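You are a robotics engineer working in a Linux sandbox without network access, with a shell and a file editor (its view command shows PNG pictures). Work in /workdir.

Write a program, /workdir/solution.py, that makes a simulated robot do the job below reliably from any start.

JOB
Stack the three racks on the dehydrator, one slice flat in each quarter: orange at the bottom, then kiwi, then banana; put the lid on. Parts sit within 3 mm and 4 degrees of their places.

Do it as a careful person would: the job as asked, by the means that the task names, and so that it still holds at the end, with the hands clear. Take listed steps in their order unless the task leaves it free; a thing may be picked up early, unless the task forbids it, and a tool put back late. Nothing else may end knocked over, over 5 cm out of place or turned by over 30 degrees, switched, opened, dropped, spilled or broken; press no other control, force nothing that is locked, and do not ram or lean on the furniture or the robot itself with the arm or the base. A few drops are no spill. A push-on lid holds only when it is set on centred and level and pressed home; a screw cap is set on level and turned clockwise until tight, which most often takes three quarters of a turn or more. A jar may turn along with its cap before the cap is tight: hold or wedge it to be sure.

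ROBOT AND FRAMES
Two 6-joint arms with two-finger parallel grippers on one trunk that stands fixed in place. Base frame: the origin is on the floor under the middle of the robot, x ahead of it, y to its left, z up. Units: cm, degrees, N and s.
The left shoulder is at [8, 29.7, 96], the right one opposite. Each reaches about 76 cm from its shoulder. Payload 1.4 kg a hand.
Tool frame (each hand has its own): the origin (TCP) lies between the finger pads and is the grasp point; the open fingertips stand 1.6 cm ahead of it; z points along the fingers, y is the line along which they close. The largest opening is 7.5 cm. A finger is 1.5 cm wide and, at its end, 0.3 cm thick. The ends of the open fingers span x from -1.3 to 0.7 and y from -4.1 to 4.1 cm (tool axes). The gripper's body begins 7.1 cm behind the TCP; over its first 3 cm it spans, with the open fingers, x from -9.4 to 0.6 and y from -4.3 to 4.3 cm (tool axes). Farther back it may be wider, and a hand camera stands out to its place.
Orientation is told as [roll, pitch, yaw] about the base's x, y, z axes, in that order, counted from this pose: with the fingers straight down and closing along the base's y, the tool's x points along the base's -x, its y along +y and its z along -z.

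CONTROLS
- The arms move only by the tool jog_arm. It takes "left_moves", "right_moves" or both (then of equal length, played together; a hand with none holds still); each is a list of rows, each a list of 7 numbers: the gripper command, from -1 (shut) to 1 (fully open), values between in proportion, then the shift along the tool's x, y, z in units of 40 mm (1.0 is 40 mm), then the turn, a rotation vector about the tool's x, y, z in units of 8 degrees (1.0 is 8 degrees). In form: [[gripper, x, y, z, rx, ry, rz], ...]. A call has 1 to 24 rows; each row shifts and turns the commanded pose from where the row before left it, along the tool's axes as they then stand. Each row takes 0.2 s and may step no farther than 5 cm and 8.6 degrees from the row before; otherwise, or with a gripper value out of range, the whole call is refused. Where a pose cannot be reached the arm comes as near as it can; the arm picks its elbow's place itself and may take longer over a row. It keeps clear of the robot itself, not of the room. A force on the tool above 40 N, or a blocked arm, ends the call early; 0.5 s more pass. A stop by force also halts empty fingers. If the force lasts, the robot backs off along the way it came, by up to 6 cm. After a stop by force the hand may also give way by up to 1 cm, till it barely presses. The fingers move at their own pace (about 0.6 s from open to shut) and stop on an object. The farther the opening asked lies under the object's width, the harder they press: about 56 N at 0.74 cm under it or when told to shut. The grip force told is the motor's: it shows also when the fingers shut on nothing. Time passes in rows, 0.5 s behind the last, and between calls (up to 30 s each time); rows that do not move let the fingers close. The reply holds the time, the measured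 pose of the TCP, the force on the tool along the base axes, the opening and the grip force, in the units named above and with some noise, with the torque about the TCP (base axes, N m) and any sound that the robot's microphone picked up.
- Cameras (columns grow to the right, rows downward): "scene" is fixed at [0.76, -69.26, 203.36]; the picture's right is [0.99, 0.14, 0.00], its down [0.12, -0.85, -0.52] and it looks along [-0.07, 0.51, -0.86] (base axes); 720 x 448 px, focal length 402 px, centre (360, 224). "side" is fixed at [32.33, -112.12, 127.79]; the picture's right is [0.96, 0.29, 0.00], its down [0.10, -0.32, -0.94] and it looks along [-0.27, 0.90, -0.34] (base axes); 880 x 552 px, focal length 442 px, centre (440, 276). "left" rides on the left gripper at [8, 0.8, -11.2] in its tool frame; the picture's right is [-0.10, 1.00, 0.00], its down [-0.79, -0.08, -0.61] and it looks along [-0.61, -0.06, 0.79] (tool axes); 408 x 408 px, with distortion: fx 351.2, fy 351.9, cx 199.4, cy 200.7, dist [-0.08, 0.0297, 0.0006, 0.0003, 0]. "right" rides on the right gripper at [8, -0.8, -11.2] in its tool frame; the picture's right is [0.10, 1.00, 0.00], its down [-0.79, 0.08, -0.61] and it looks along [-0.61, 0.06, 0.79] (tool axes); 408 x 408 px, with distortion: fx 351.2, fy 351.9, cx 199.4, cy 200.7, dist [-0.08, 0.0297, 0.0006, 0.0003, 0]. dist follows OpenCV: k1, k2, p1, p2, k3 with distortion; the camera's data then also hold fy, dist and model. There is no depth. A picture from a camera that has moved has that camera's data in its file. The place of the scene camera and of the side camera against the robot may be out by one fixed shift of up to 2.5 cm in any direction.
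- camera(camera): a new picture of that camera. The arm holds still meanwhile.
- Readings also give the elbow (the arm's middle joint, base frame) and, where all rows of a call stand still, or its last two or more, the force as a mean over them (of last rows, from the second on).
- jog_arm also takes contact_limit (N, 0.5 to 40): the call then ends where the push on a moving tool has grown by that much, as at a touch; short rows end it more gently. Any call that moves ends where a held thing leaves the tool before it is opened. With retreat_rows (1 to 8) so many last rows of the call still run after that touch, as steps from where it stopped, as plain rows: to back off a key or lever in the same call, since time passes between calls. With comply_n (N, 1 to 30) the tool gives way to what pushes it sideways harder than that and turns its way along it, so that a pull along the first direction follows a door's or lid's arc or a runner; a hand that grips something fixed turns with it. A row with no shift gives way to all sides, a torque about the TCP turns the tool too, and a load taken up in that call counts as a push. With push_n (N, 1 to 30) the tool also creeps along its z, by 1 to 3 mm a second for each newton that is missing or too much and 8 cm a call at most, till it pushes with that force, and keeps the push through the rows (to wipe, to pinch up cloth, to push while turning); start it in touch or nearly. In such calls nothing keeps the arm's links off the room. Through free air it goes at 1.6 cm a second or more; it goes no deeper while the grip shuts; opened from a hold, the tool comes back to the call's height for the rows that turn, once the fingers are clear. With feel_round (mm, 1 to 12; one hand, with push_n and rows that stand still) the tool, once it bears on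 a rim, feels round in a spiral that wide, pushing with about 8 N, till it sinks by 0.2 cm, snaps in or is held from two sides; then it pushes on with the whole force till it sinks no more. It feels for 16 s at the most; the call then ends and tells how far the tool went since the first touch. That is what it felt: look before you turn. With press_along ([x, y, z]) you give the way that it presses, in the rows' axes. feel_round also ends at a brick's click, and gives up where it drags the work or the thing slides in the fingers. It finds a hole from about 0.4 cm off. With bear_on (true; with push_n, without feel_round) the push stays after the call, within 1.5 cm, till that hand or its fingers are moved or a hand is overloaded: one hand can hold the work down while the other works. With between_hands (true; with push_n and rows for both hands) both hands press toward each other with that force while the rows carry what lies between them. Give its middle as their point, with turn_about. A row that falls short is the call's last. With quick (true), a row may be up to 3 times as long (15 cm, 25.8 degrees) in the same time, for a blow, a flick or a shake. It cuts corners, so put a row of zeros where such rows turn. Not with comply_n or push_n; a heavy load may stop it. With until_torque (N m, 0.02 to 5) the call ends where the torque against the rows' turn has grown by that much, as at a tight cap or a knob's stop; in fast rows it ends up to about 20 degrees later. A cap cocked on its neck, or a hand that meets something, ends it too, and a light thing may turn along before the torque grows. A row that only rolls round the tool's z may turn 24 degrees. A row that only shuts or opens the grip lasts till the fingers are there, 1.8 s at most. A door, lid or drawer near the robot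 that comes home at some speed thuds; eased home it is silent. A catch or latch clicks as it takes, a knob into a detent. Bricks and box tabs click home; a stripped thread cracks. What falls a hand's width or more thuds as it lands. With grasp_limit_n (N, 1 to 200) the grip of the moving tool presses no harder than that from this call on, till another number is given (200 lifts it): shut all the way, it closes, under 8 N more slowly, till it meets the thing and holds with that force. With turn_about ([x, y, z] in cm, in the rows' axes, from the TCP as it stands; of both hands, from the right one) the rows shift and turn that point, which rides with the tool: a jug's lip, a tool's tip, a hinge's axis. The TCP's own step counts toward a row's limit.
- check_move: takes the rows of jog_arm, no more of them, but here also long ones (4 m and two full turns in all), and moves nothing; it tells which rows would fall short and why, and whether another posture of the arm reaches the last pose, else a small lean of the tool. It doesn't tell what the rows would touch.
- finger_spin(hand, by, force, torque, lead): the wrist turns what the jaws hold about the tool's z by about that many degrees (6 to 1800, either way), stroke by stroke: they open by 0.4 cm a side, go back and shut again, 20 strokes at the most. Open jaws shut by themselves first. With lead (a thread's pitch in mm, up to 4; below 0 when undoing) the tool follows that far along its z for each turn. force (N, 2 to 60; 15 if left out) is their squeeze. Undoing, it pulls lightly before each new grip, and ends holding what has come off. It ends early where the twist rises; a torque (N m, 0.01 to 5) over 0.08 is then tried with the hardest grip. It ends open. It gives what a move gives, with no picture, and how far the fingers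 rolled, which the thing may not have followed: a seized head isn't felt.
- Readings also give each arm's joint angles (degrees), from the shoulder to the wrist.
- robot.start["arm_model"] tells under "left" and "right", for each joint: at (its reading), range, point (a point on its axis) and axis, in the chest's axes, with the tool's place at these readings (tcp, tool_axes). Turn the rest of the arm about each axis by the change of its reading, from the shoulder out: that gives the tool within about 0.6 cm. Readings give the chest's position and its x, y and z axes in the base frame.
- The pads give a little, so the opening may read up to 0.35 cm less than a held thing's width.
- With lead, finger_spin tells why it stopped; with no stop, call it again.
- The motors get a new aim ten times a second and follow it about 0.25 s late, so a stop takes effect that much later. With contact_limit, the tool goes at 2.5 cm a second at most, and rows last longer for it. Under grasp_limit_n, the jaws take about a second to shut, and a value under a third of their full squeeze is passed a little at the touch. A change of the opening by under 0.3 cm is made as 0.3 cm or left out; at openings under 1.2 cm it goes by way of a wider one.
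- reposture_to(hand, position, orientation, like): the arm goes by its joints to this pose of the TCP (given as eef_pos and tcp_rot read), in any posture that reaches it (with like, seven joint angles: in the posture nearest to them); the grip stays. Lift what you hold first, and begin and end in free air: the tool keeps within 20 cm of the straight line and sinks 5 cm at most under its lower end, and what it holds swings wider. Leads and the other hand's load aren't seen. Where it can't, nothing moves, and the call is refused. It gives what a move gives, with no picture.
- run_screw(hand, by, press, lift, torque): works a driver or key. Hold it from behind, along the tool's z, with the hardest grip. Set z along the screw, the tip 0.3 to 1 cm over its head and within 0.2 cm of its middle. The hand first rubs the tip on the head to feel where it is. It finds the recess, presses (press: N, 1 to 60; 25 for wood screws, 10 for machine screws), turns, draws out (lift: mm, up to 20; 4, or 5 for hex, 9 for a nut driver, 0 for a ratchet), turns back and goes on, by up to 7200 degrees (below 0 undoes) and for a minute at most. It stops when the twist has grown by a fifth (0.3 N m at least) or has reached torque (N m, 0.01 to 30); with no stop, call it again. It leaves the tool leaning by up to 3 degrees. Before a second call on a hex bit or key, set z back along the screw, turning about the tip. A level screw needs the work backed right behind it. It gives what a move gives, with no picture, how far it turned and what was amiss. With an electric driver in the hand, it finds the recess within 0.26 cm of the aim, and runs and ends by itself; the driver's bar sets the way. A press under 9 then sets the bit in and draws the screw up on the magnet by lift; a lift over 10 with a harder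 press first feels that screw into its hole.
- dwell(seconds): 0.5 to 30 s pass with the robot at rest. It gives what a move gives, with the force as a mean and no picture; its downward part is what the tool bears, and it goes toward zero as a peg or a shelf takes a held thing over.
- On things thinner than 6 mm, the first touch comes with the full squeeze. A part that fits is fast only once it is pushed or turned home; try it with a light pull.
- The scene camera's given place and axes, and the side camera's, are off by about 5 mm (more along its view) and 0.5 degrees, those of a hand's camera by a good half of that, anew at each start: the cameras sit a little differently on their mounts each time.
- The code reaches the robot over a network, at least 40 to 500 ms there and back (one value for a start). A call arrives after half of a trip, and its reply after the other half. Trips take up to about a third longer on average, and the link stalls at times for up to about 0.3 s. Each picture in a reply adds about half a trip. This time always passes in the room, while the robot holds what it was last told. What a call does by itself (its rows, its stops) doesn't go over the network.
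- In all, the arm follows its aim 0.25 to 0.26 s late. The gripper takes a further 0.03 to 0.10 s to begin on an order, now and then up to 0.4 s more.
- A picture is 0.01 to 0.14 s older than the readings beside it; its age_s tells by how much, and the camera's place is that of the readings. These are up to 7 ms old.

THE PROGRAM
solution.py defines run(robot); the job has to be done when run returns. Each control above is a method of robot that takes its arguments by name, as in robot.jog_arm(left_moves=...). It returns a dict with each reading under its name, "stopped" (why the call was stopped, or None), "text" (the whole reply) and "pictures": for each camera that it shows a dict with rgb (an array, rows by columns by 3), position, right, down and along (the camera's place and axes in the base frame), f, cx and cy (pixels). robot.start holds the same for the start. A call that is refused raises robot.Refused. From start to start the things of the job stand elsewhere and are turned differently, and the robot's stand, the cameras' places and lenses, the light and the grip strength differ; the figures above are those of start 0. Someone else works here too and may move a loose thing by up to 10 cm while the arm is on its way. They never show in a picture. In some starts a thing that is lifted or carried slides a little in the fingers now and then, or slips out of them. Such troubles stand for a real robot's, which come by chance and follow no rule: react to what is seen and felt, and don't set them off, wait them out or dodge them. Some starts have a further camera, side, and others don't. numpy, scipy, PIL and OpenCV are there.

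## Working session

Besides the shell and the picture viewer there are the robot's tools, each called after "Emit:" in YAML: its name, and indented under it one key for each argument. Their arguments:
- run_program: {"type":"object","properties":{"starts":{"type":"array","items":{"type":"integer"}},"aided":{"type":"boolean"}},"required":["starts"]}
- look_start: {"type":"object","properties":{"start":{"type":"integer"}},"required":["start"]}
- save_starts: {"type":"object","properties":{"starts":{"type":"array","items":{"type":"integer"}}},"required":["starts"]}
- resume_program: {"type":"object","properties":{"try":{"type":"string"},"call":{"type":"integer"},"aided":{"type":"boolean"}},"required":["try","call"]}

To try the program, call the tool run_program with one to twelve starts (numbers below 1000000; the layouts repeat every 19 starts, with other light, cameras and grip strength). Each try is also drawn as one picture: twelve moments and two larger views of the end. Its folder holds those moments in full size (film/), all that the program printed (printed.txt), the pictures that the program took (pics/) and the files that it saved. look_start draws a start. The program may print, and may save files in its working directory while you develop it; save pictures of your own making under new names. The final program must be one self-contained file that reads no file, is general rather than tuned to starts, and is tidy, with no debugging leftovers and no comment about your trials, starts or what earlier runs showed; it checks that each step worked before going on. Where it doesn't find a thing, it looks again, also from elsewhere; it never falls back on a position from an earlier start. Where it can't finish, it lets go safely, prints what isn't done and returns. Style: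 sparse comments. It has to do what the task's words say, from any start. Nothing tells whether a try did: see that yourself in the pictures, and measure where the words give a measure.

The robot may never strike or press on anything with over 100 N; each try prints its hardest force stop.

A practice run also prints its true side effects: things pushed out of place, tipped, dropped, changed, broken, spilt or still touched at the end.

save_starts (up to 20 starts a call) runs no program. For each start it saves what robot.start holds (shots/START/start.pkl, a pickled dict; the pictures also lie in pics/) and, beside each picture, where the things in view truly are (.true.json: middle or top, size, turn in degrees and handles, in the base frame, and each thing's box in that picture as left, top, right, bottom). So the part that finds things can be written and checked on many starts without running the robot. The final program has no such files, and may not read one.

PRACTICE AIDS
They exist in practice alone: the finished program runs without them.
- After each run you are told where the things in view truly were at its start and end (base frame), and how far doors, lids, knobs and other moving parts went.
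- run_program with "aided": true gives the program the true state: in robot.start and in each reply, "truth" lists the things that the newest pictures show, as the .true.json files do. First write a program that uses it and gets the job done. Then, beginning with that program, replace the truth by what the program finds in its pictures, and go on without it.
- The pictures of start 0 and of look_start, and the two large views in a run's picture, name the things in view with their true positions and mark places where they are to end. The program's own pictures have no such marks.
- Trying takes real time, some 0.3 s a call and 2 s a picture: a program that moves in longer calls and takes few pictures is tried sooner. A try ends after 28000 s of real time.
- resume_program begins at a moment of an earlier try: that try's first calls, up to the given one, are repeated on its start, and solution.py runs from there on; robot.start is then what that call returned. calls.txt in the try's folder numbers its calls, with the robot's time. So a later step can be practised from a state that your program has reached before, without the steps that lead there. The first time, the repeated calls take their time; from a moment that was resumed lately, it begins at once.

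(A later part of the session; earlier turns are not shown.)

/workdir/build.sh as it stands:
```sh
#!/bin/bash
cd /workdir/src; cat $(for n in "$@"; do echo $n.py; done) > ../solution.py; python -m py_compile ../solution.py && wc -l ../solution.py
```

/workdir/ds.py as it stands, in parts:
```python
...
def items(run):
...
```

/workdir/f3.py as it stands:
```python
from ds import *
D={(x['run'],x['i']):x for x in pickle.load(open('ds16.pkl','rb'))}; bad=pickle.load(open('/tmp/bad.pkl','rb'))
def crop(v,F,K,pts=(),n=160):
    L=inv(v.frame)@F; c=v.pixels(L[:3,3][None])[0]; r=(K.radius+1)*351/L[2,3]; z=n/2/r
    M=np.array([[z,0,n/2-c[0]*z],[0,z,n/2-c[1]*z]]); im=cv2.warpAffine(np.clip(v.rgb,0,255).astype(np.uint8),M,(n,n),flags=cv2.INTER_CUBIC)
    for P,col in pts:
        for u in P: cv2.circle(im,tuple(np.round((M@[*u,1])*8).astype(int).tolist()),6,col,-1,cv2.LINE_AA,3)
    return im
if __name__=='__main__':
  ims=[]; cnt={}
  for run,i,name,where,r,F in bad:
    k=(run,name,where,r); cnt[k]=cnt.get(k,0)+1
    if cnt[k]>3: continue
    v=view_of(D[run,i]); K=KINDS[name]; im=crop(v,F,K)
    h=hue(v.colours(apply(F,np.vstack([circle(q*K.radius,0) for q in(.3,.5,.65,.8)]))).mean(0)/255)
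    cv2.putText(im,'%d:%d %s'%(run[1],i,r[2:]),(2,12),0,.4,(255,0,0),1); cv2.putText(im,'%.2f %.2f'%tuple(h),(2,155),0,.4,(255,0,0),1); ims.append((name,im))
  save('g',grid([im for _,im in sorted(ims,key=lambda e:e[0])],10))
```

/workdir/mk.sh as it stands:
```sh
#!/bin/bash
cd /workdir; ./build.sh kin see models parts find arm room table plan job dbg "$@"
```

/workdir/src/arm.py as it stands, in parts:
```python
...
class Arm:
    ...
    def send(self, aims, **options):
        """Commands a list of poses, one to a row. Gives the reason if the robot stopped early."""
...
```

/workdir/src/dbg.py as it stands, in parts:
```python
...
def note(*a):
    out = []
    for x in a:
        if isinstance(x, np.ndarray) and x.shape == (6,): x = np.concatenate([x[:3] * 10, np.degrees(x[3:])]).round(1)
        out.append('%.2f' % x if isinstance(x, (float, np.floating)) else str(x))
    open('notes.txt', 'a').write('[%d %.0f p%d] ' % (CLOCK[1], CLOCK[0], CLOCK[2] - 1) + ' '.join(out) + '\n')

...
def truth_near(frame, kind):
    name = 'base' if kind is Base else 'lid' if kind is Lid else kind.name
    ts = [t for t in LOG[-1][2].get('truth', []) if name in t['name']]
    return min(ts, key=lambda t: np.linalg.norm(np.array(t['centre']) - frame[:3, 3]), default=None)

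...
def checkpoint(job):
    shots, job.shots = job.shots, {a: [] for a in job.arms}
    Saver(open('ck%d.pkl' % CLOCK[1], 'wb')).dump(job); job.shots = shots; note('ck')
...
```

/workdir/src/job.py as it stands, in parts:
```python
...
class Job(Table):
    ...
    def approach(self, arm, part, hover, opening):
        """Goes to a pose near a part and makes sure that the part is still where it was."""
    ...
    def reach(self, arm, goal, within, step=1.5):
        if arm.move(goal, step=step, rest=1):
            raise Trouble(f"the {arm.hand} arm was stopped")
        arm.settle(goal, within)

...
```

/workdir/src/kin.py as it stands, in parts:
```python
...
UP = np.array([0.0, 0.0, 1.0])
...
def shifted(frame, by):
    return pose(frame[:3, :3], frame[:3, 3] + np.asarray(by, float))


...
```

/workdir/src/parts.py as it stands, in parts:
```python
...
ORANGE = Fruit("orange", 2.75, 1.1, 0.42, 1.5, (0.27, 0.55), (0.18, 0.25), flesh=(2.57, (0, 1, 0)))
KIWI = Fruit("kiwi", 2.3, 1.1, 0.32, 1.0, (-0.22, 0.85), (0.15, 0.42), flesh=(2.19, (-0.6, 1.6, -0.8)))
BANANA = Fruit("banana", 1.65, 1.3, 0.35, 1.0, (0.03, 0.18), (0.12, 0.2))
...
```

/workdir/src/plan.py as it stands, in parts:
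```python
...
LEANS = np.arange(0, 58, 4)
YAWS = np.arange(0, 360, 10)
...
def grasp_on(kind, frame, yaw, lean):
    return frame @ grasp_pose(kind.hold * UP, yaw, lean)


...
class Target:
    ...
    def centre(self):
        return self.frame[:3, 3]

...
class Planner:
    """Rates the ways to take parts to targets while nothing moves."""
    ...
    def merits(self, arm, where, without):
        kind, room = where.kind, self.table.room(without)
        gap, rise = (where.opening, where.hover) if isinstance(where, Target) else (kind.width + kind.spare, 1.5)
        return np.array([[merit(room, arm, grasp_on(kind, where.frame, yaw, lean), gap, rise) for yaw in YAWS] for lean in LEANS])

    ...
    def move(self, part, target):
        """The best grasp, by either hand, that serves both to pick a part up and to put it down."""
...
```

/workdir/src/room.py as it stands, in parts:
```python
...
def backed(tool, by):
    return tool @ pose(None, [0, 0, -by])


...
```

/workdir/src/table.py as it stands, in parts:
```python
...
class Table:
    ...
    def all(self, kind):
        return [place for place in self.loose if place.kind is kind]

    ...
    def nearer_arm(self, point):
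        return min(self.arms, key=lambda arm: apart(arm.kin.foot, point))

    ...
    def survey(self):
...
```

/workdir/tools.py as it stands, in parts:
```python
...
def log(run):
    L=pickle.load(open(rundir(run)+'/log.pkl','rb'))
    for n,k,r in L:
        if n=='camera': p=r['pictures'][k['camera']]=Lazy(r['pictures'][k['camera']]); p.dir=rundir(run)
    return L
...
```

View /workdir/v/g.png

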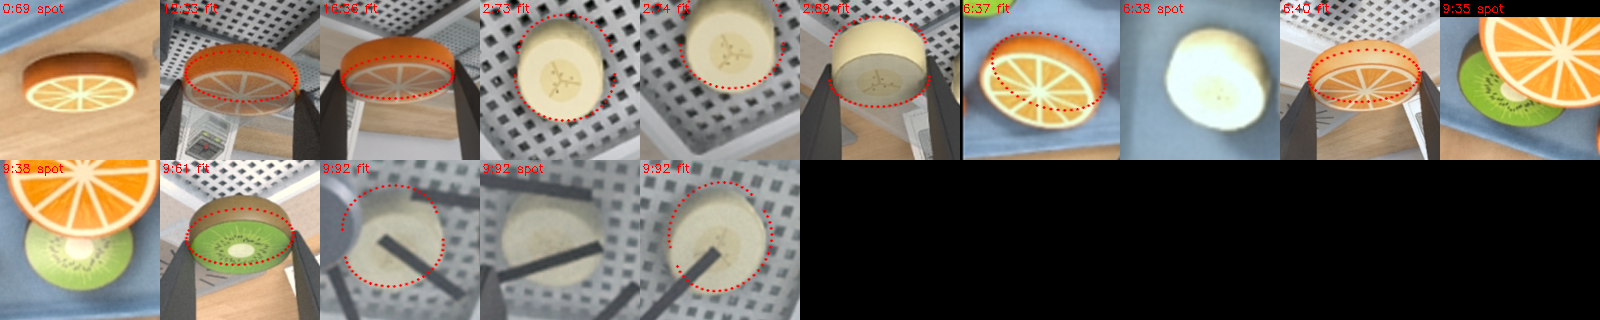

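```bash
cd /workdir && sed -i "s/F=fix@F$/F=fix@tframe(t,K)/" f2.py && python f2.py 16 | grep -v False; grep -h -A8 "MOVE banana" runs/016_start2/notes.txt | grep -v -E "\] ck|rack|seen" | cut -c1-170 | head -28; for s in 4 9 15 16; do grep -h -A3 "MOVE banana" runs/016_start$s/notes.txt | grep grip | grep -v " 0.00 " | cut -d' ' -f5- | tr '\n' '|'; echo; done
```

```text
{'banana held nofit': 1, 'banana rack nofit': 30, 'banana rack nospot': 1, 'banana tray nospot': 1, 'kiwi held nofit': 1, 'kiwi tray nospot': 2, 'orange held nofit': 1, 'orange table nospot': 1, 'orange tray nofit': 1}
('banana', 'held', np.True_) 18 minshare 0.68 [ 0.89  0.71  0.22 -0.58] [0.09 0.63 0.5  0.72]
('banana', 'rack', np.True_) 48 minshare 0.71 [ 0.94  0.77  0.32 -1.28] [0.06 0.46 0.57 0.57]
('kiwi', 'held', np.True_) 18 minshare 0.74 [ 0.97  0.11 -0.06 -0.09] [0.08 0.55 0.6  0.58]
('kiwi', 'rack', np.True_) 39 minshare 1.00 [ 1.    0.13  0.01 -0.52] [0.   0.53 0.59 0.24]
('orange', 'held', np.True_) 23 minshare 0.78 [ 0.97  0.34 -0.21  0.48] [0.06 0.57 0.51 0.38]
('orange', 'rack', np.True_) 45 minshare 0.93 [ 0.99  0.49 -0.21  0.95] [0.02 0.48 0.41 0.91]
[264 454 p65] MOVE banana left 7.96 lean 12 [46.1   7.54 76.01] to [37.31 47.07 90.31] True
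[269 467 p66] at grasp [ 1.2 -0.6 -0.1  0.   0.2 -0.1] lag [-0.8 -0.1  0.5  0.1 -0.2  0.3] F [-0.2, -0.3, 0.1]
[271 470 p66] grip 3.70 3.10 1.10
[275 478 p67] load none err[-12.   1.   1.] t0
[278 482 p67] at put [ 0.6  0.7  1.4 -0.  -0.1 -0.1] F [-0.3, -0.3, -0.1] T[38.7, 46.8, 89.8] 8 t0
[281 485 p68] forget banana [37.49 46.91 90.49]
--
[283 487 p69] MOVE banana left 7.90 lean 12 [42.27 13.99 76.  ] to [43.22 40.46 90.3 ] True
[288 500 p70] at grasp [ 0.2  0.7  0.5 -0.1 -0.1  0. ] lag [-0.7  0.7 -0.1 -0.1 -0.1  0. ] F [-2.5, -0.1, 0.0]
[290 503 p70] grip 3.70 2.62 6.70
[293 510 p71] load none err[-12.   1.   2.] t1
[299 517 p71] at put [ 0.9 -0.1  0.4 -0.   0.   0. ] F [0.1, -0.1, 0.6] T[44.6, 40.4, 89.7] 33 t0
[302 520 p72] forget banana [43.38 40.54 90.44]
--
[310 532 p76] MOVE banana left 7.91 lean 12 [38.11 20.28 75.99] to [43.25 40.46 90.29] True
[315 543 p77] at grasp [ 0.   0.6  0.1 -0.  -0.   0. ] lag [-1.   0.7  0.  -0.  -0.1 -0. ] F [-1.9, -0.5, 0.1]
[317 545 p77] grip 3.70 3.02 1.90
[320 551 p78] load none err[-13.  -0.   1.] t0
[323 555 p78] at put [-0.1  0.1  1.7  0.1  0.1 -0. ] F [0.5, -0.3, 2.3] T[44.6, 40.4, 90.6] 77 t0
[326 558 p79] forget banana [43.24 40.36 90.48]
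--
[334 570 p83] MOVE banana left 7.69 lean 16 [50.05  1.21 75.99] to [36.74 34.59 90.29] True
[339 581 p84] at grasp [ 0.4  0.9  0.1 -0.  -0.1 -0.1] lag [-0.8  1.   1.  -0.2 -0.2 -0.1] F [-2.8, 1.5, 1.0]
[341 584 p84] grip 3.70 3.12 0.80
[342 586 p84] STOP stopped in row 2 (left hand): the held thing left the tool; the commanded pose is now the measured one
[342 586 p84] TROUBLE the banana could not be lifted
[342 586 p84] lost banana [49.9   1.45 78.04]
[349 596 p87] MOVE banana left 7.67 lean 20 [50.14  1.13 75.99] to [36.74 34.59 90.29] True
3.71 3.10 0.40|
3.69 3.11 0.80|3.61 2.89 2.90|3.67 3.08 1.10|3.68 3.09 0.50|
3.69 3.12 0.40|3.64 2.91 3.40|3.69 3.02 1.40|3.61 2.89 3.50|
3.69 2.85 9.30|3.69 2.74 3.50|3.69 3.00 9.30|3.69 2.93 11.10|3.65 2.89 1.80|
```

```bash
cd /workdir && cat > g1.py <<'E'
from tools import *
for s in map(int,sys.argv[2:]):
    L=log((int(sys.argv[1]),s)); print('==',s); cur=None
    for i,(n,k,r) in enumerate(L):
        if n!='jog_arm': continue
        h='left' if 'left_moves' in k else 'right'; g=(k[h+'_moves'][-1][0]+1)*3.75
        if abs(g-3.65)<.03: cur=[str(i)+h[0]]; t=r['time']
        if cur is not None:
            cur.append('%.2f/%.1f'%(r[h+'_finger_gap'],r[h+'_grasp_force'])+('!' if r['stopped'] else '')+('(%.1fs)'%(r['time']-t) if len(cur)==2 else ''))
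            if g>3.8: print(*cur); cur=None
E
python g1.py 16 2 16 15 9
```

```text
== 2
270l 3.70/0.0 3.10/1.1(1.4s) 3.10/0.5 3.10/1.3 3.10/1.4 3.10/1.1 3.10/1.0 3.10/1.2 3.89/0.1
289l 3.70/0.2 2.62/6.7(2.1s) 2.33/5.3 2.33/5.1 2.33/5.0 2.33/5.0 2.33/5.3 2.33/4.7 2.33/5.1 2.33/5.4 3.94/0.1
316l 3.70/0.1 3.02/1.9(1.4s) 3.02/0.9 3.02/1.8 3.02/1.0 3.02/1.2 3.02/1.2 3.91/0.0
340l 3.70/0.1 3.12/0.8(1.5s) 0.00/0.0! 1.51/0.1 7.49/0.0
356l 3.70/0.1 3.12/0.5(1.4s) 3.12/1.2 3.12/0.7 3.12/1.0 3.12/0.4 3.12/0.5 3.12/1.1 3.12/1.0 3.91/0.0
452l 3.70/0.0 2.78/3.6(1.8s) 2.76/3.5 2.76/3.6 2.74/2.9 2.76/3.2 2.76/3.8 2.76/4.0 2.76/3.2 2.76/4.2 2.76/4.3 2.76/3.9 3.86/0.0
== 16
292l 3.69/0.0 2.85/9.3(1.8s) 2.74/3.2 2.74/3.7 2.74/3.3 2.74/3.5 2.74/3.9 2.74/3.5 3.91/0.0
314l 3.69/0.1 2.74/3.5(2.1s) 2.74/3.9 2.74/4.0 2.74/3.2 2.74/3.5 2.74/3.2 2.74/4.5 2.74/3.6 3.91/0.1
341l 3.69/0.1 3.00/9.3(1.8s) 3.04/1.2 3.04/1.7 3.04/1.1 3.04/0.9 3.04/1.4 3.04/1.4 3.91/0.1
361l 3.69/0.1 2.93/11.1(1.9s) 2.62/4.8 2.62/4.6 2.62/5.1 2.62/4.9 2.62/4.6 2.62/4.6 2.62/4.8 2.62/4.8 3.91/0.1
379l 3.65/0.1 2.89/1.8(1.6s) 2.89/1.9 2.89/2.6 2.89/1.5 2.89/2.2 2.89/2.0 2.89/1.6 2.89/1.7 2.89/2.9 3.88/0.1
== 15
275l 3.69/0.1 3.12/0.4(1.6s) 3.12/1.3 3.12/1.4 3.12/0.7 3.12/1.0 3.12/1.6 3.12/0.8 3.93/0.0
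292l 3.64/0.0 2.91/3.4(1.5s) 2.89/2.6 2.89/2.3 2.89/2.9 2.89/2.7 2.89/2.8 3.90/0.0
308l 3.69/0.0 3.02/1.4(1.7s) 3.02/1.5 3.02/1.8 3.02/1.6 3.02/1.0 3.02/1.3 3.02/1.6 3.93/0.0
324l 3.61/0.0 2.89/3.5(1.5s) 2.89/3.1 2.89/2.4 2.89/2.6 2.89/3.0 2.89/2.9 3.87/0.0
== 9
291l 3.69/0.1 3.11/0.8(1.6s) 3.11/0.5 3.11/0.8 3.11/0.7 3.11/1.0 3.91/0.1
305l 3.61/0.0 2.89/2.9(1.5s) 2.87/2.2 2.86/2.3 2.86/3.0 2.86/2.3 2.86/2.6 2.86/2.6 2.86/2.1 3.86/0.2
323l 3.67/0.1 3.08/1.1(1.6s) 3.08/0.4 3.08/0.8 3.08/1.1 3.08/1.4 3.08/0.9 3.08/1.6 3.87/0.0
346l 3.68/0.1 3.09/0.5(1.8s) 3.09/0.7 3.09/0.5 3.09/0.5 3.09/0.7 3.09/0.6 3.90/0.1
```

```bash
cd /workdir && sed -n '/^def EXP/,$p' runs/012_start18/solution.py | tail -24; cut -c1-520 runs/012_start18/notes.txt | head -14; sed -n '/^def EXP/,$p' runs/013_start18/solution.py | tail -22; cut -c1-620 runs/013_start18/notes.txt | head -12
```

```text
        job.reach(arm, backed(goal, 1.8), 0.2); job.reach(arm, goal, 0.12, step=0.6)
        note('at', arm.reply['left_ft_force'], told_near(part.frame, fruit))
        for d in depths:
            note(fruit.name, g(fruit.width + 0.45), g(d), g(d), g(d), told_near(part.frame, fruit))
        arm.shoot()
        note(g(fruit.width + 1.1))
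        for k in range(6):
            arm.move(shifted(goal, -0.15 * k * UP), rest=3)
            note('down', k, arm.tool[2, 3] - goal[2, 3], arm.reply['left_mean force'])
        arm.move(backed(goal, 4))
    part = job.all(Lid)[0]
    _, arm, hook, shift = Planner(job).pull(part)
    job.approach(arm, part, shifted(backed(hook, 3), 2.5 * UP), 1.3)
    job.reach(arm, shifted(hook, 0.5 * UP), 0.2)
    for press in (0.6, 1.2, 1.8):
        arm.move(shifted(hook, -press * UP), step=0.4, rest=3)
        note("pressed", press, arm.tool[:3, 3] - hook[:3, 3], arm.reply[f"{arm.hand}_mean force"])
    for k in range(1, 5):
        arm.move(shifted(hook, -press * UP + shift * k / 4), step=0.6, rest=3)
        note("drag", arm.tool[:3, 3] - hook[:3, 3], arm.reply[f"{arm.hand}_mean force"])
    arm.move(shifted(arm.tool, 3 * UP))
    before = part.centre.copy(); job.calibration.release(part); part.sighting = None; part.frame = shifted(part.frame, shift * 0.6)
    job.revisit(part, arm)
    note("lid moved", part.centre - before, part.yaw, shift)
[13 99 p-1] air 4.40:4.41/0.1 3.70:3.70/0.2 3.10:3.10/0.1 3.70:3.70/0.0 3.00:3.00/0.0 3.30:3.31/0.0 2.95:2.91/0.0 7.50:7.47/0.1 4.40:4.35/0.0 3.05:3.06/0.1 2.90:3.06/0.0 2.70:2.66/0.0 4.40:4.35/0.0
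[21 116 p0] at [0.1, -0.4, 0.3] ([45.5, 2.4, 75.1], 87.0, 0, [74.5, 75.8])
[25 122 p0] banana 3.75:3.76/0.1 3.15:3.15/0.1 3.15:3.15/0.2 3.15:3.15/0.1 ([45.6, 2.5, 75.1], 86.0, 0, [74.5, 75.8])
[29 126 p0] banana 3.75:3.74/0.0 3.05:3.06/0.2 3.05:3.06/0.1 3.05:3.06/0.3 ([45.6, 2.6, 75.1], 87.0, 0, [74.5, 75.8])
[33 131 p0] banana 3.75:3.74/0.0 3.00:2.96/0.5 3.00:2.96/0.8 3.00:2.96/0.6 ([45.6, 2.6, 75.1], 87.0, 0, [74.5, 75.8])
[37 135 p0] banana 3.75:3.76/0.1 2.95:2.77/2.3 2.95:2.77/2.1 2.95:2.77/1.8 ([45.6, 2.6, 75.1], 87.0, 0, [74.5, 75.8])
[41 140 p0] banana 3.75:3.76/0.1 3.05:3.08/0.0 3.05:3.08/0.0 3.05:3.08/0.0 ([45.6, 2.6, 75.1], 87.0, 0, [74.5, 75.8])
[43 143 p0] STOP stopped in row 2 (left hand): the held thing left the tool; the commanded pose is now the measured one
[45 145 p0] banana 3.75:3.76/0.1 2.90:2.89/0.9! 2.90:2.89/1.1 2.90:2.89/0.8 ([45.6, 2.6, 75.1], 87.0, 0, [74.5, 75.8])
[49 150 p0] banana 3.75:3.78/0.1 3.05:3.10/0.1 3.05:3.10/0.0 3.05:3.10/0.0 ([45.6, 2.6, 75.1], 87.0, 0, [74.5, 75.8])
[51 151 p1] 4.40:4.39/0.1
[52 153 p1] down 0 -0.02 [0.46, 0.29, 1.1]
[53 154 p1] down 1 -0.03 [0.16, 0.01, 1.31]
[54 156 p1] down 2 -0.07 [-0.95, 0.61, 2.26]
        note('at', lean, arm.reply['right_ft_force'], told_near(part.frame, fruit))
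        for n, d in enumerate(limits):
            note(fruit.name, d, g(fruit.width + 0.5 + 0.08 * n), g(0, grasp_limit_n=d), g(0), told_near(part.frame, fruit)[0])
        arm.move(shifted(goal, 3 * UP), step=0.8); arm.shoot()
        note('up', g(0), told_near(part.frame, fruit))
        arm.move(shifted(goal, 0.1 * UP), step=0.8, rest=1)
        note(g(fruit.width + 0.6))
        arm.move(backed(goal, 4)); arm.shoot()
    part = job.all(Lid)[0]
    _, arm, hook, shift = Planner(job).pull(part)
    job.approach(arm, part, shifted(backed(hook, 3), 2.5 * UP), 1.3)
    job.reach(arm, shifted(hook, 0.6 * UP), 0.2)
    for press in (0.4, 1.0, 1.6):
        arm.move(shifted(hook, -press * UP), step=0.4, rest=3)
        note("pressed", press, arm.tool[:3, 3] - hook[:3, 3], arm.reply[f"{arm.hand}_mean force"])
    for k in range(1, 5):
        arm.move(shifted(hook, -press * UP + shift * k / 4), step=0.6, rest=3)
        note("drag", arm.tool[:3, 3] - hook[:3, 3], arm.reply[f"{arm.hand}_mean force"])
    arm.move(shifted(arm.tool, 3 * UP))
    before = part.centre.copy(); job.calibration.release(part); part.sighting = None; part.frame = shifted(part.frame, shift * 0.6)
    job.revisit(part, arm)
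    note("lid moved", part.centre - before, part.yaw, shift)
[5 91 p0] at 12 [-1.4, -0.4, 0.7] ([45.1, -5.0, 75.1], 137.0, 0, [74.5, 75.8])
[8 95 p0] banana 1.00 3.80/0.1 2.87/3.0 2.87/2.7 [45.1, -4.9, 75.1]
[11 99 p0] banana 1.00 3.86/0.0 2.72/4.4 2.72/5.1 [45.1, -5.0, 75.1]
[14 103 p0] banana 1.00 3.91/0.0 3.06/2.1 3.06/1.0 [45.1, -5.0, 75.2]
[17 108 p0] banana 1.00 4.05/0.1 2.74/4.4 2.74/4.9 [45.1, -5.0, 75.1]
[20 112 p0] banana 1.50 4.14/0.1 2.81/3.3 2.81/3.1 [45.1, -5.0, 75.1]
[23 116 p0] banana 1.50 4.22/0.1 3.04/1.0 3.04/1.6 [45.1, -5.0, 75.1]
[26 121 p0] banana 1.50 4.24/0.1 3.06/1.0 3.06/1.4 [45.1, -5.0, 75.1]
[29 125 p0] banana 1.50 4.35/0.0 2.87/4.8 2.83/3.2 [45.1, -5.0, 75.2]
[32 129 p0] banana 1.50 4.43/0.0 2.98/2.1 2.98/2.0 [45.1, -4.9, 75.1]
[35 134 p0] banana 1.50 4.48/0.0 3.00/1.2 3.00/1.4 [45.1, -4.9, 75.2]
[38 136 p1] up 3.00/1.3 ([45.0, -5.0, 77.8], 137.0, 0, [77.2, 78.5])
```

```bash
cd /workdir && for f in orange kiwi; do cat runs/016_start*/notes.txt | grep -h -A4 "MOVE $f" | grep grip | cut -d' ' -f6- | sort | tr '\n' '|'; echo; done; cat > src/exp10.py <<'E'

def EXP(job):
    job.survey(); checkpoint(job)
    def g(o, rows=2, **k):
        arm.opening = o
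        s = arm.send([arm.aim] * rows, **k)
        return '%.2f/%.1f%s' % (arm.gap, arm.reply[arm.hand + '_grasp_force'], '!' if s else '')
    plans = {BANANA: ((3.27, 2.95), (3.2, 2.88), (3.14, 2.82), (3.65, 2.92)), KIWI: ((4.5, 4.18), (4.4, 4.08)), ORANGE: ((5.6, 5.28), (5.5, 5.18))}
    for fruit, ways in plans.items():
      for (pre, ask), part in zip(ways, sorted(job.all(fruit), key=lambda p: -p.centre[1])):
        arm = job.nearer_arm(part.centre)
        m = Planner(job).merits(arm, part, part) - abs(LEANS - 12)[:, None] / 30
        i, j = np.unravel_index(m.argmax(), m.shape); yaw, lean = YAWS[j], LEANS[i]
        try: job.approach(arm, part, backed(grasp_on(fruit, part.frame, yaw, lean), 6), fruit.width + 1.1)
        except Trouble as t: note('TROUBLE', t); continue
        goal = grasp_on(fruit, part.likely, yaw, lean)
        job.reach(arm, backed(goal, 1.8), 0.2); job.reach(arm, goal, 0.12, step=0.6)
        out = []
        for n in range(6 if fruit is BANANA else 3):
            a = g(pre, 1); b = g(ask, 2); out.append(a[:4] + '>' + b)
            if n == 0:
                s = arm.move(shifted(goal, 6 * UP), shifted(goal, 2 * UP), step=3, rest=1)
                out.append('up%s%s' % ('!' if s else '', truth_near(part.frame, fruit)['centre'][2]))
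                arm.move(shifted(goal, 0.1 * UP), step=0.8, rest=1)
            g(fruit.width + 0.8, 1)
        note('GRIP', fruit.name[0], arm.hand[0], pre, ask, *out)
        arm.move(backed(goal, 4))
E
./mk.sh exp10
```

```text
5.13 7.90|5.24 2.70|5.25 4.60|5.26 2.80|5.26 4.40|5.28 2.50|5.28 2.50|5.28 2.80|5.28 3.00|5.28 4.40|5.30 1.60|5.30 2.20|5.30 3.40|5.31 3.00|5.31 3.60|5.32 1.30|5.33 1.70|5.33 2.00|5.33 3.00|5.34 2.00|5.34 2.50|5.34 2.60|5.34 2.70|5.36 1.40|5.36 1.50|5.36 2.00|5.36 2.10|5.36 2.30|5.37 1.40|5.38 1.30|5.38 1.80|5.38 1.80|5.39 1.60|
3.80 3.40|4.10 1.50|4.10 2.00|4.12 2.20|4.15 2.00|4.24 0.60|4.26 0.70|4.26 1.10|4.29 0.80|4.30 0.80|4.32 0.80|4.32 0.80|4.32 0.90|4.32 1.30|4.33 0.20|4.34 0.90|4.35 0.60|4.35 1.20|4.36 0.80|4.52 0.10|
2018 ../solution.py
```

Emit:
run_program:
  starts: [2,16,5,13]
  aided: true

```text
start 2: the program ran to its end; ended at 356 s after 232 calls; force stops 0; side effects: dry orange2 broken; dry banana1 broken; dry banana3 broken; picture: runs/017_start2/film.png
truly, at the start (base frame, cm): dehydrator base middle [38.4, 40.6, 78.2], turned -48.0 degrees; drying rack middle [21.3, 57.2, 76.0], turned -62.0 degrees; orange slice middle [50.5, 27.2, 75.0], turned 122.0 degrees; orange slice middle [54.4, 20.9, 75.0], turned 172.0 degrees; orange slice middle [58.3, 14.6, 75.0], turned -138.0 degrees; orange slice middle [62.1, 8.3, 75.0], turned -88.0 degrees; drying rack middle [40.4, 68.1, 76.0], turned 39.0 degrees; kiwi slice middle [44.6, 23.5, 75.0], turned 122.0 degrees; kiwi slice middle [48.4, 17.2, 75.0], turned 172.0 degrees; kiwi slice middle [52.3, 10.9, 75.0], turned -138.0 degrees; kiwi slice middle [56.2, 4.6, 75.0], turned -88.0 degrees; drying rack middle [10.2, 79.5, 76.0], turned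 106.0 degrees; banana slice middle [39.4, 20.4, 75.1], turned 122.0 degrees; banana slice middle [43.3, 14.1, 75.1], turned 172.0 degrees; banana slice middle [47.2, 7.8, 75.1], turned -138.0 degrees; banana slice middle [51.1, 1.5, 75.1], turned -88.0 degrees
truly, at the end (base frame, cm): dehydrator base middle [38.4, 40.6, 78.2], turned -48.0 degrees; drying rack middle [21.3, 57.2, 76.0], turned -62.0 degrees; orange slice middle [50.5, 27.1, 75.0], turned 122.0 degrees; orange slice middle [54.5, 20.9, 75.0], turned 172.0 degrees; orange slice middle [58.3, 14.6, 75.0], turned -138.0 degrees; orange slice middle [62.1, 8.3, 75.0], turned -88.0 degrees; drying rack middle [40.4, 68.1, 76.0], turned 39.0 degrees; kiwi slice middle [44.8, 23.4, 75.0], turned 114.0 degrees; kiwi slice middle [48.4, 17.2, 75.0], turned 171.0 degrees; kiwi slice middle [52.3, 10.9, 75.0], turned -138.0 degrees; kiwi slice middle [56.2, 4.6, 75.0], turned -88.0 degrees; drying rack middle [10.2, 79.5, 76.0], turned 106.0 degrees; banana slice middle [39.5, 20.5, 75.1], turned 121.0 degrees; banana slice middle [43.6, 14.1, 75.1], turned 172.0 degrees; banana slice middle [47.3, 7.6, 75.1], turned -138.0 degrees; banana slice middle [51.1, 1.2, 75.1], turned -89.0 degrees

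start 16: the program ran to its end; ended at 395 s after 238 calls; force stops 0; side effects: dry banana1 broken; dry banana2 broken; dry banana3 broken; dry banana4 broken; picture: runs/017_start16/film.png
truly, at the start (base frame, cm): dehydrator base middle [49.5, 29.9, 78.2], turned 88.0 degrees; drying rack middle [47.9, 50.4, 76.0], turned -90.0 degrees; orange slice middle [56.0, 14.1, 75.0], turned 92.0 degrees; orange slice middle [56.2, 6.8, 75.0], turned 142.0 degrees; orange slice middle [56.4, -0.6, 75.0], turned -168.0 degrees; orange slice middle [56.7, -8.0, 75.0], turned -118.0 degrees; drying rack middle [69.6, 56.5, 76.0], turned -86.0 degrees; kiwi slice middle [49.0, 13.9, 75.0], turned 92.0 degrees; kiwi slice middle [49.2, 6.5, 75.0], turned 142.0 degrees; kiwi slice middle [49.4, -0.9, 75.0], turned -168.0 degrees; kiwi slice middle [49.7, -8.3, 75.0], turned -118.0 degrees; drying rack middle [48.3, 75.8, 76.0], turned -87.0 degrees; banana slice middle [40.9, 12.5, 75.1], turned -148.0 degrees; banana slice middle [43.2, 6.3, 75.1], turned 142.0 degrees; banana slice middle [43.4, -1.1, 75.1], turned -168.0 degrees; banana slice middle [43.4, -6.2, 75.1], turned 176.0 degrees
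truly, at the end (base frame, cm): dehydrator base middle [49.5, 29.9, 78.2], turned 88.0 degrees; drying rack middle [47.9, 50.4, 76.0], turned -90.0 degrees; orange slice middle [56.2, 14.2, 75.0], turned 92.0 degrees; orange slice middle [56.1, 6.8, 75.0], turned 141.0 degrees; orange slice middle [56.4, -0.6, 75.0], turned -168.0 degrees; orange slice middle [56.7, -8.0, 75.0], turned -118.0 degrees; drying rack middle [69.6, 56.5, 76.0], turned -86.0 degrees; kiwi slice middle [49.3, 13.7, 75.0], turned 98.0 degrees; kiwi slice middle [49.1, 6.5, 75.0], turned 140.0 degrees; kiwi slice middle [49.4, -0.9, 75.0], turned -168.0 degrees; kiwi slice middle [49.7, -8.3, 75.0], turned -118.0 degrees; drying rack middle [48.3, 75.8, 76.0], turned -87.0 degrees; banana slice middle [40.9, 12.5, 75.1], turned -150.0 degrees; banana slice middle [43.1, 6.3, 75.1], turned 137.0 degrees; banana slice middle [43.5, -1.2, 75.1], turned -174.0 degrees; banana slice middle [43.6, -5.9, 75.1], turned -177.0 degrees

start 5: the program ran to its end; ended at 340 s after 229 calls; force stops 0; side effects: dry kiwi2 broken; dry banana2 broken; picture: runs/017_start5/film.png
truly, at the start (base frame, cm): dehydrator base middle [44.5, 38.1, 78.2], turned -112.0 degrees; drying rack middle [46.8, 61.3, 76.0], turned -99.0 degrees; orange slice middle [45.8, 20.4, 75.0], turned 79.0 degrees; orange slice middle [44.4, 13.2, 75.0], turned 129.0 degrees; orange slice middle [43.0, 5.9, 75.0], turned 179.0 degrees; orange slice middle [50.8, -6.6, 74.5], turned 113.0 degrees; drying rack middle [70.3, 64.1, 76.0], turned 12.0 degrees; kiwi slice middle [38.9, 21.8, 75.0], turned 79.0 degrees; kiwi slice middle [37.5, 14.5, 75.0], turned 129.0 degrees; kiwi slice middle [36.1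, 7.2, 75.0], turned 179.0 degrees; kiwi slice middle [34.7, 0.0, 75.0], turned -131.0 degrees; drying rack middle [48.8, 84.8, 76.0], turned -169.0 degrees; banana slice middle [33.1, 22.9, 75.1], turned 79.0 degrees; banana slice middle [31.7, 15.6, 75.1], turned 129.0 degrees; banana slice middle [30.2, 8.4, 75.1], turned 179.0 degrees; banana slice middle [28.8, 1.1, 75.1], turned -131.0 degrees
truly, at the end (base frame, cm): dehydrator base middle [44.5, 38.1, 78.2], turned -112.0 degrees; drying rack middle [46.8, 61.3, 76.0], turned -99.0 degrees; orange slice middle [46.0, 20.4, 75.0], turned 79.0 degrees; orange slice middle [44.4, 13.2, 75.0], turned 129.0 degrees; orange slice middle [43.0, 5.9, 75.0], turned 179.0 degrees; orange slice middle [50.8, -6.6, 74.5], turned 113.0 degrees; drying rack middle [70.3, 64.1, 76.0], turned 12.0 degrees; kiwi slice middle [38.9, 22.0, 75.0], turned 87.0 degrees; kiwi slice middle [37.7, 14.3, 75.0], turned 134.0 degrees; kiwi slice middle [36.1, 7.2, 75.0], turned 179.0 degrees; kiwi slice middle [34.7, 0.0, 75.0], turned -131.0 degrees; drying rack middle [48.8, 84.8, 76.0], turned -169.0 degrees; banana slice middle [32.9, 22.9, 75.1], turned 79.0 degrees; banana slice middle [32.1, 15.4, 75.1], turned 143.0 degrees; banana slice middle [30.3, 8.2, 75.1], turned 172.0 degrees; banana slice middle [28.8, 1.2, 75.1], turned -131.0 degrees

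start 13: the program ran to its end; ended at 82 s after 45 calls; force stops 0; side effects: none; picture: runs/017_start13/film.png
truly, at the start (base frame, cm): dehydrator base middle [40.8, 37.3, 78.2], turned -99.0 degrees; drying rack middle [41.0, 58.1, 76.0], turned -92.0 degrees; orange slice middle [46.7, 19.7, 75.0], turned 85.0 degrees; orange slice middle [46.1, 12.3, 75.0], turned 135.0 degrees; orange slice middle [45.4, 4.9, 75.0], turned -175.0 degrees; orange slice middle [46.2, -3.6, 75.0], turned -155.0 degrees; drying rack middle [63.2, 63.6, 76.0], turned -99.0 degrees; kiwi slice middle [39.7, 20.3, 75.0], turned 85.0 degrees; kiwi slice middle [39.1, 12.9, 75.0], turned 135.0 degrees; kiwi slice middle [38.5, 5.6, 75.0], turned -175.0 degrees; kiwi slice middle [37.8, -1.8, 75.0], turned -125.0 degrees; drying rack middle [43.6, 78.7, 76.0], turned -94.0 degrees; banana slice middle [33.8, 20.8, 75.1], turned 85.0 degrees; banana slice middle [33.1, 13.4, 75.1], turned 135.0 degrees; banana slice middle [32.5, 6.1, 75.1], turned -175.0 degrees; banana slice middle [31.9, -1.3, 75.1], turned -125.0 degrees
truly, at the end (base frame, cm): dehydrator base middle [40.8, 37.3, 78.2], turned -99.0 degrees; drying rack middle [41.0, 58.1, 76.0], turned -92.0 degrees; orange slice middle [46.7, 19.7, 75.0], turned 85.0 degrees; orange slice middle [46.1, 12.3, 75.0], turned 135.0 degrees; orange slice middle [45.4, 4.9, 75.0], turned -175.0 degrees; orange slice middle [46.2, -3.6, 75.0], turned -155.0 degrees; drying rack middle [63.2, 63.6, 76.0], turned -99.0 degrees; kiwi slice middle [39.7, 20.3, 75.0], turned 85.0 degrees; kiwi slice middle [39.1, 12.9, 75.0], turned 135.0 degrees; kiwi slice middle [38.5, 5.6, 75.0], turned -175.0 degrees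; kiwi slice middle [37.8, -1.8, 75.0], turned -125.0 degrees; drying rack middle [43.6, 78.7, 76.0], turned -94.0 degrees; banana slice middle [33.8, 20.8, 75.1], turned 85.0 degrees; banana slice middle [33.1, 13.4, 75.1], turned 135.0 degrees; banana slice middle [32.5, 6.1, 75.1], turned -175.0 degrees; banana slice middle [31.9, -1.3, 75.1], turned -125.0 degrees
gave up the right camera cannot measure the dehydrator
```

```bash
cd /workdir && for s in 2 16 5 13; do echo == $s; grep -E "GRIP|TROUBLE|Error" runs/017_start$s/notes.txt | cut -d' ' -f5-; done
```

```text
== 2
b l 3.27 2.95 3.31>2.93/2.8! up77.4 3.24>2.90/0.0 3.31>2.90/0.0 3.31>2.90/0.0 3.31>2.90/0.1 3.31>2.90/0.1
b l 3.20 2.88 3.24>2.71/4.8 up77.4 3.24>2.71/4.5 3.24>2.71/4.3 3.24>2.71/4.5 3.24>2.71/4.6 3.24>2.71/4.3
b l 3.14 2.82 3.12>2.71/4.7 up77.3 3.12>2.71/5.6 3.12>2.71/4.7 3.12>2.71/5.4! 3.12>2.71/5.3 3.12>2.81/0.3
b l 3.65 2.92 3.60>2.78/4.1! up77.3 3.67>2.93/2.5! 3.62>2.78/3.5! 3.67>2.93/2.1! 3.62>2.88/2.8! 3.67>2.93/2.3!
k l 4.50 4.18 4.49>4.03/2.4! up77.2 4.54>4.08/2.2! 4.49>4.03/2.6
k l 4.40 4.08 4.44>3.96/2.0 up77.3 4.39>3.94/2.4 4.44>4.06/1.7!
o l 5.60 5.28 5.57>5.30/2.5 up77.2 5.62>5.18/5.1! 5.59>5.18/5.4!
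o l 5.50 5.18 5.50>5.23/0.0 up75.0 5.52>5.23/0.1 5.52>5.23/0.2
== 16
b l 3.27 2.95 3.31>2.93/1.7! up77.2 3.23>2.77/3.3 3.31>2.85/1.3! 3.27>2.81/1.9! 3.31>2.93/1.0! 3.23>2.85/3.6!
b l 3.20 2.88 3.27>2.74/3.7 up77.2 3.23>2.93/0.0 3.23>2.93/0.0 3.23>2.93/0.1 3.23>2.93/0.0 3.23>2.93/0.1
b r 3.14 2.82 3.12>2.70/3.7! up77.4 3.12>2.70/3.7! 3.12>2.81/0.0 3.12>2.81/0.1 3.12>2.81/0.1 3.12>2.81/0.1
b r 3.65 2.92 3.61>2.89/2.9! up77.4 3.69>2.93/2.1! 3.61>2.89/0.0! 3.69>2.89/0.3 3.69>2.89/0.2 3.69>2.89/0.3
k l 4.50 4.18 4.52>4.18/1.0! up77.2 4.48>4.03/1.7 4.52>4.22/0.3
k l 4.40 4.08 4.41>4.10/1.6! up77.3 4.41>4.10/1.2 4.37>4.10/0.6
o l 5.60 5.28 5.59>5.21/5.4! up77.5 5.59>5.21/4.7! 5.59>5.21/4.6!
o l 5.50 5.18 5.51>5.17/4.8! up77.2 5.43>5.21/3.1 5.51>5.17/4.6!
== 5
b l 3.27 2.95 3.29>2.93/2.0! up77.2 3.26>2.81/3.9 3.31>2.84/3.7! 3.26>2.83/3.6 3.22>2.81/4.3 3.29>2.93/2.7!
b l 3.20 2.88 3.29>2.83/4.0! up77.3 3.24>2.86/1.5! 3.17>2.88/1.0! 3.22>2.92/0.0 3.22>2.92/0.0 3.22>2.92/0.1
b l 3.14 2.82 3.13>2.65/7.1 up77.3 3.13>2.74/2.7! 3.13>2.57/4.1! 3.19>2.81/2.2! 3.11>2.56/4.7! 3.13>2.66/2.8!
b l 3.65 2.92 3.67>2.92/2.4! up77.3 3.62>2.83/3.1! 3.64>2.84/3.2! 3.64>2.75/4.0 3.65>2.84/2.5! 3.65>2.74/3.9!
k l 4.50 4.18 4.46>4.01/3.4 up77.0 4.46>4.01/2.0 4.52>4.07/2.5!
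k l 4.40 4.08 4.37>4.09/1.2 up77.1 4.39>4.03/1.3 4.45>4.07/1.0
o l 5.60 5.28 5.56>5.29/2.4 up77.1 5.60>5.17/5.9! 5.56>5.17/5.0
o l 5.50 5.18 5.47>5.15/6.8! up77.3 5.54>5.20/4.0 5.51>5.15/6.3!
== 13
```

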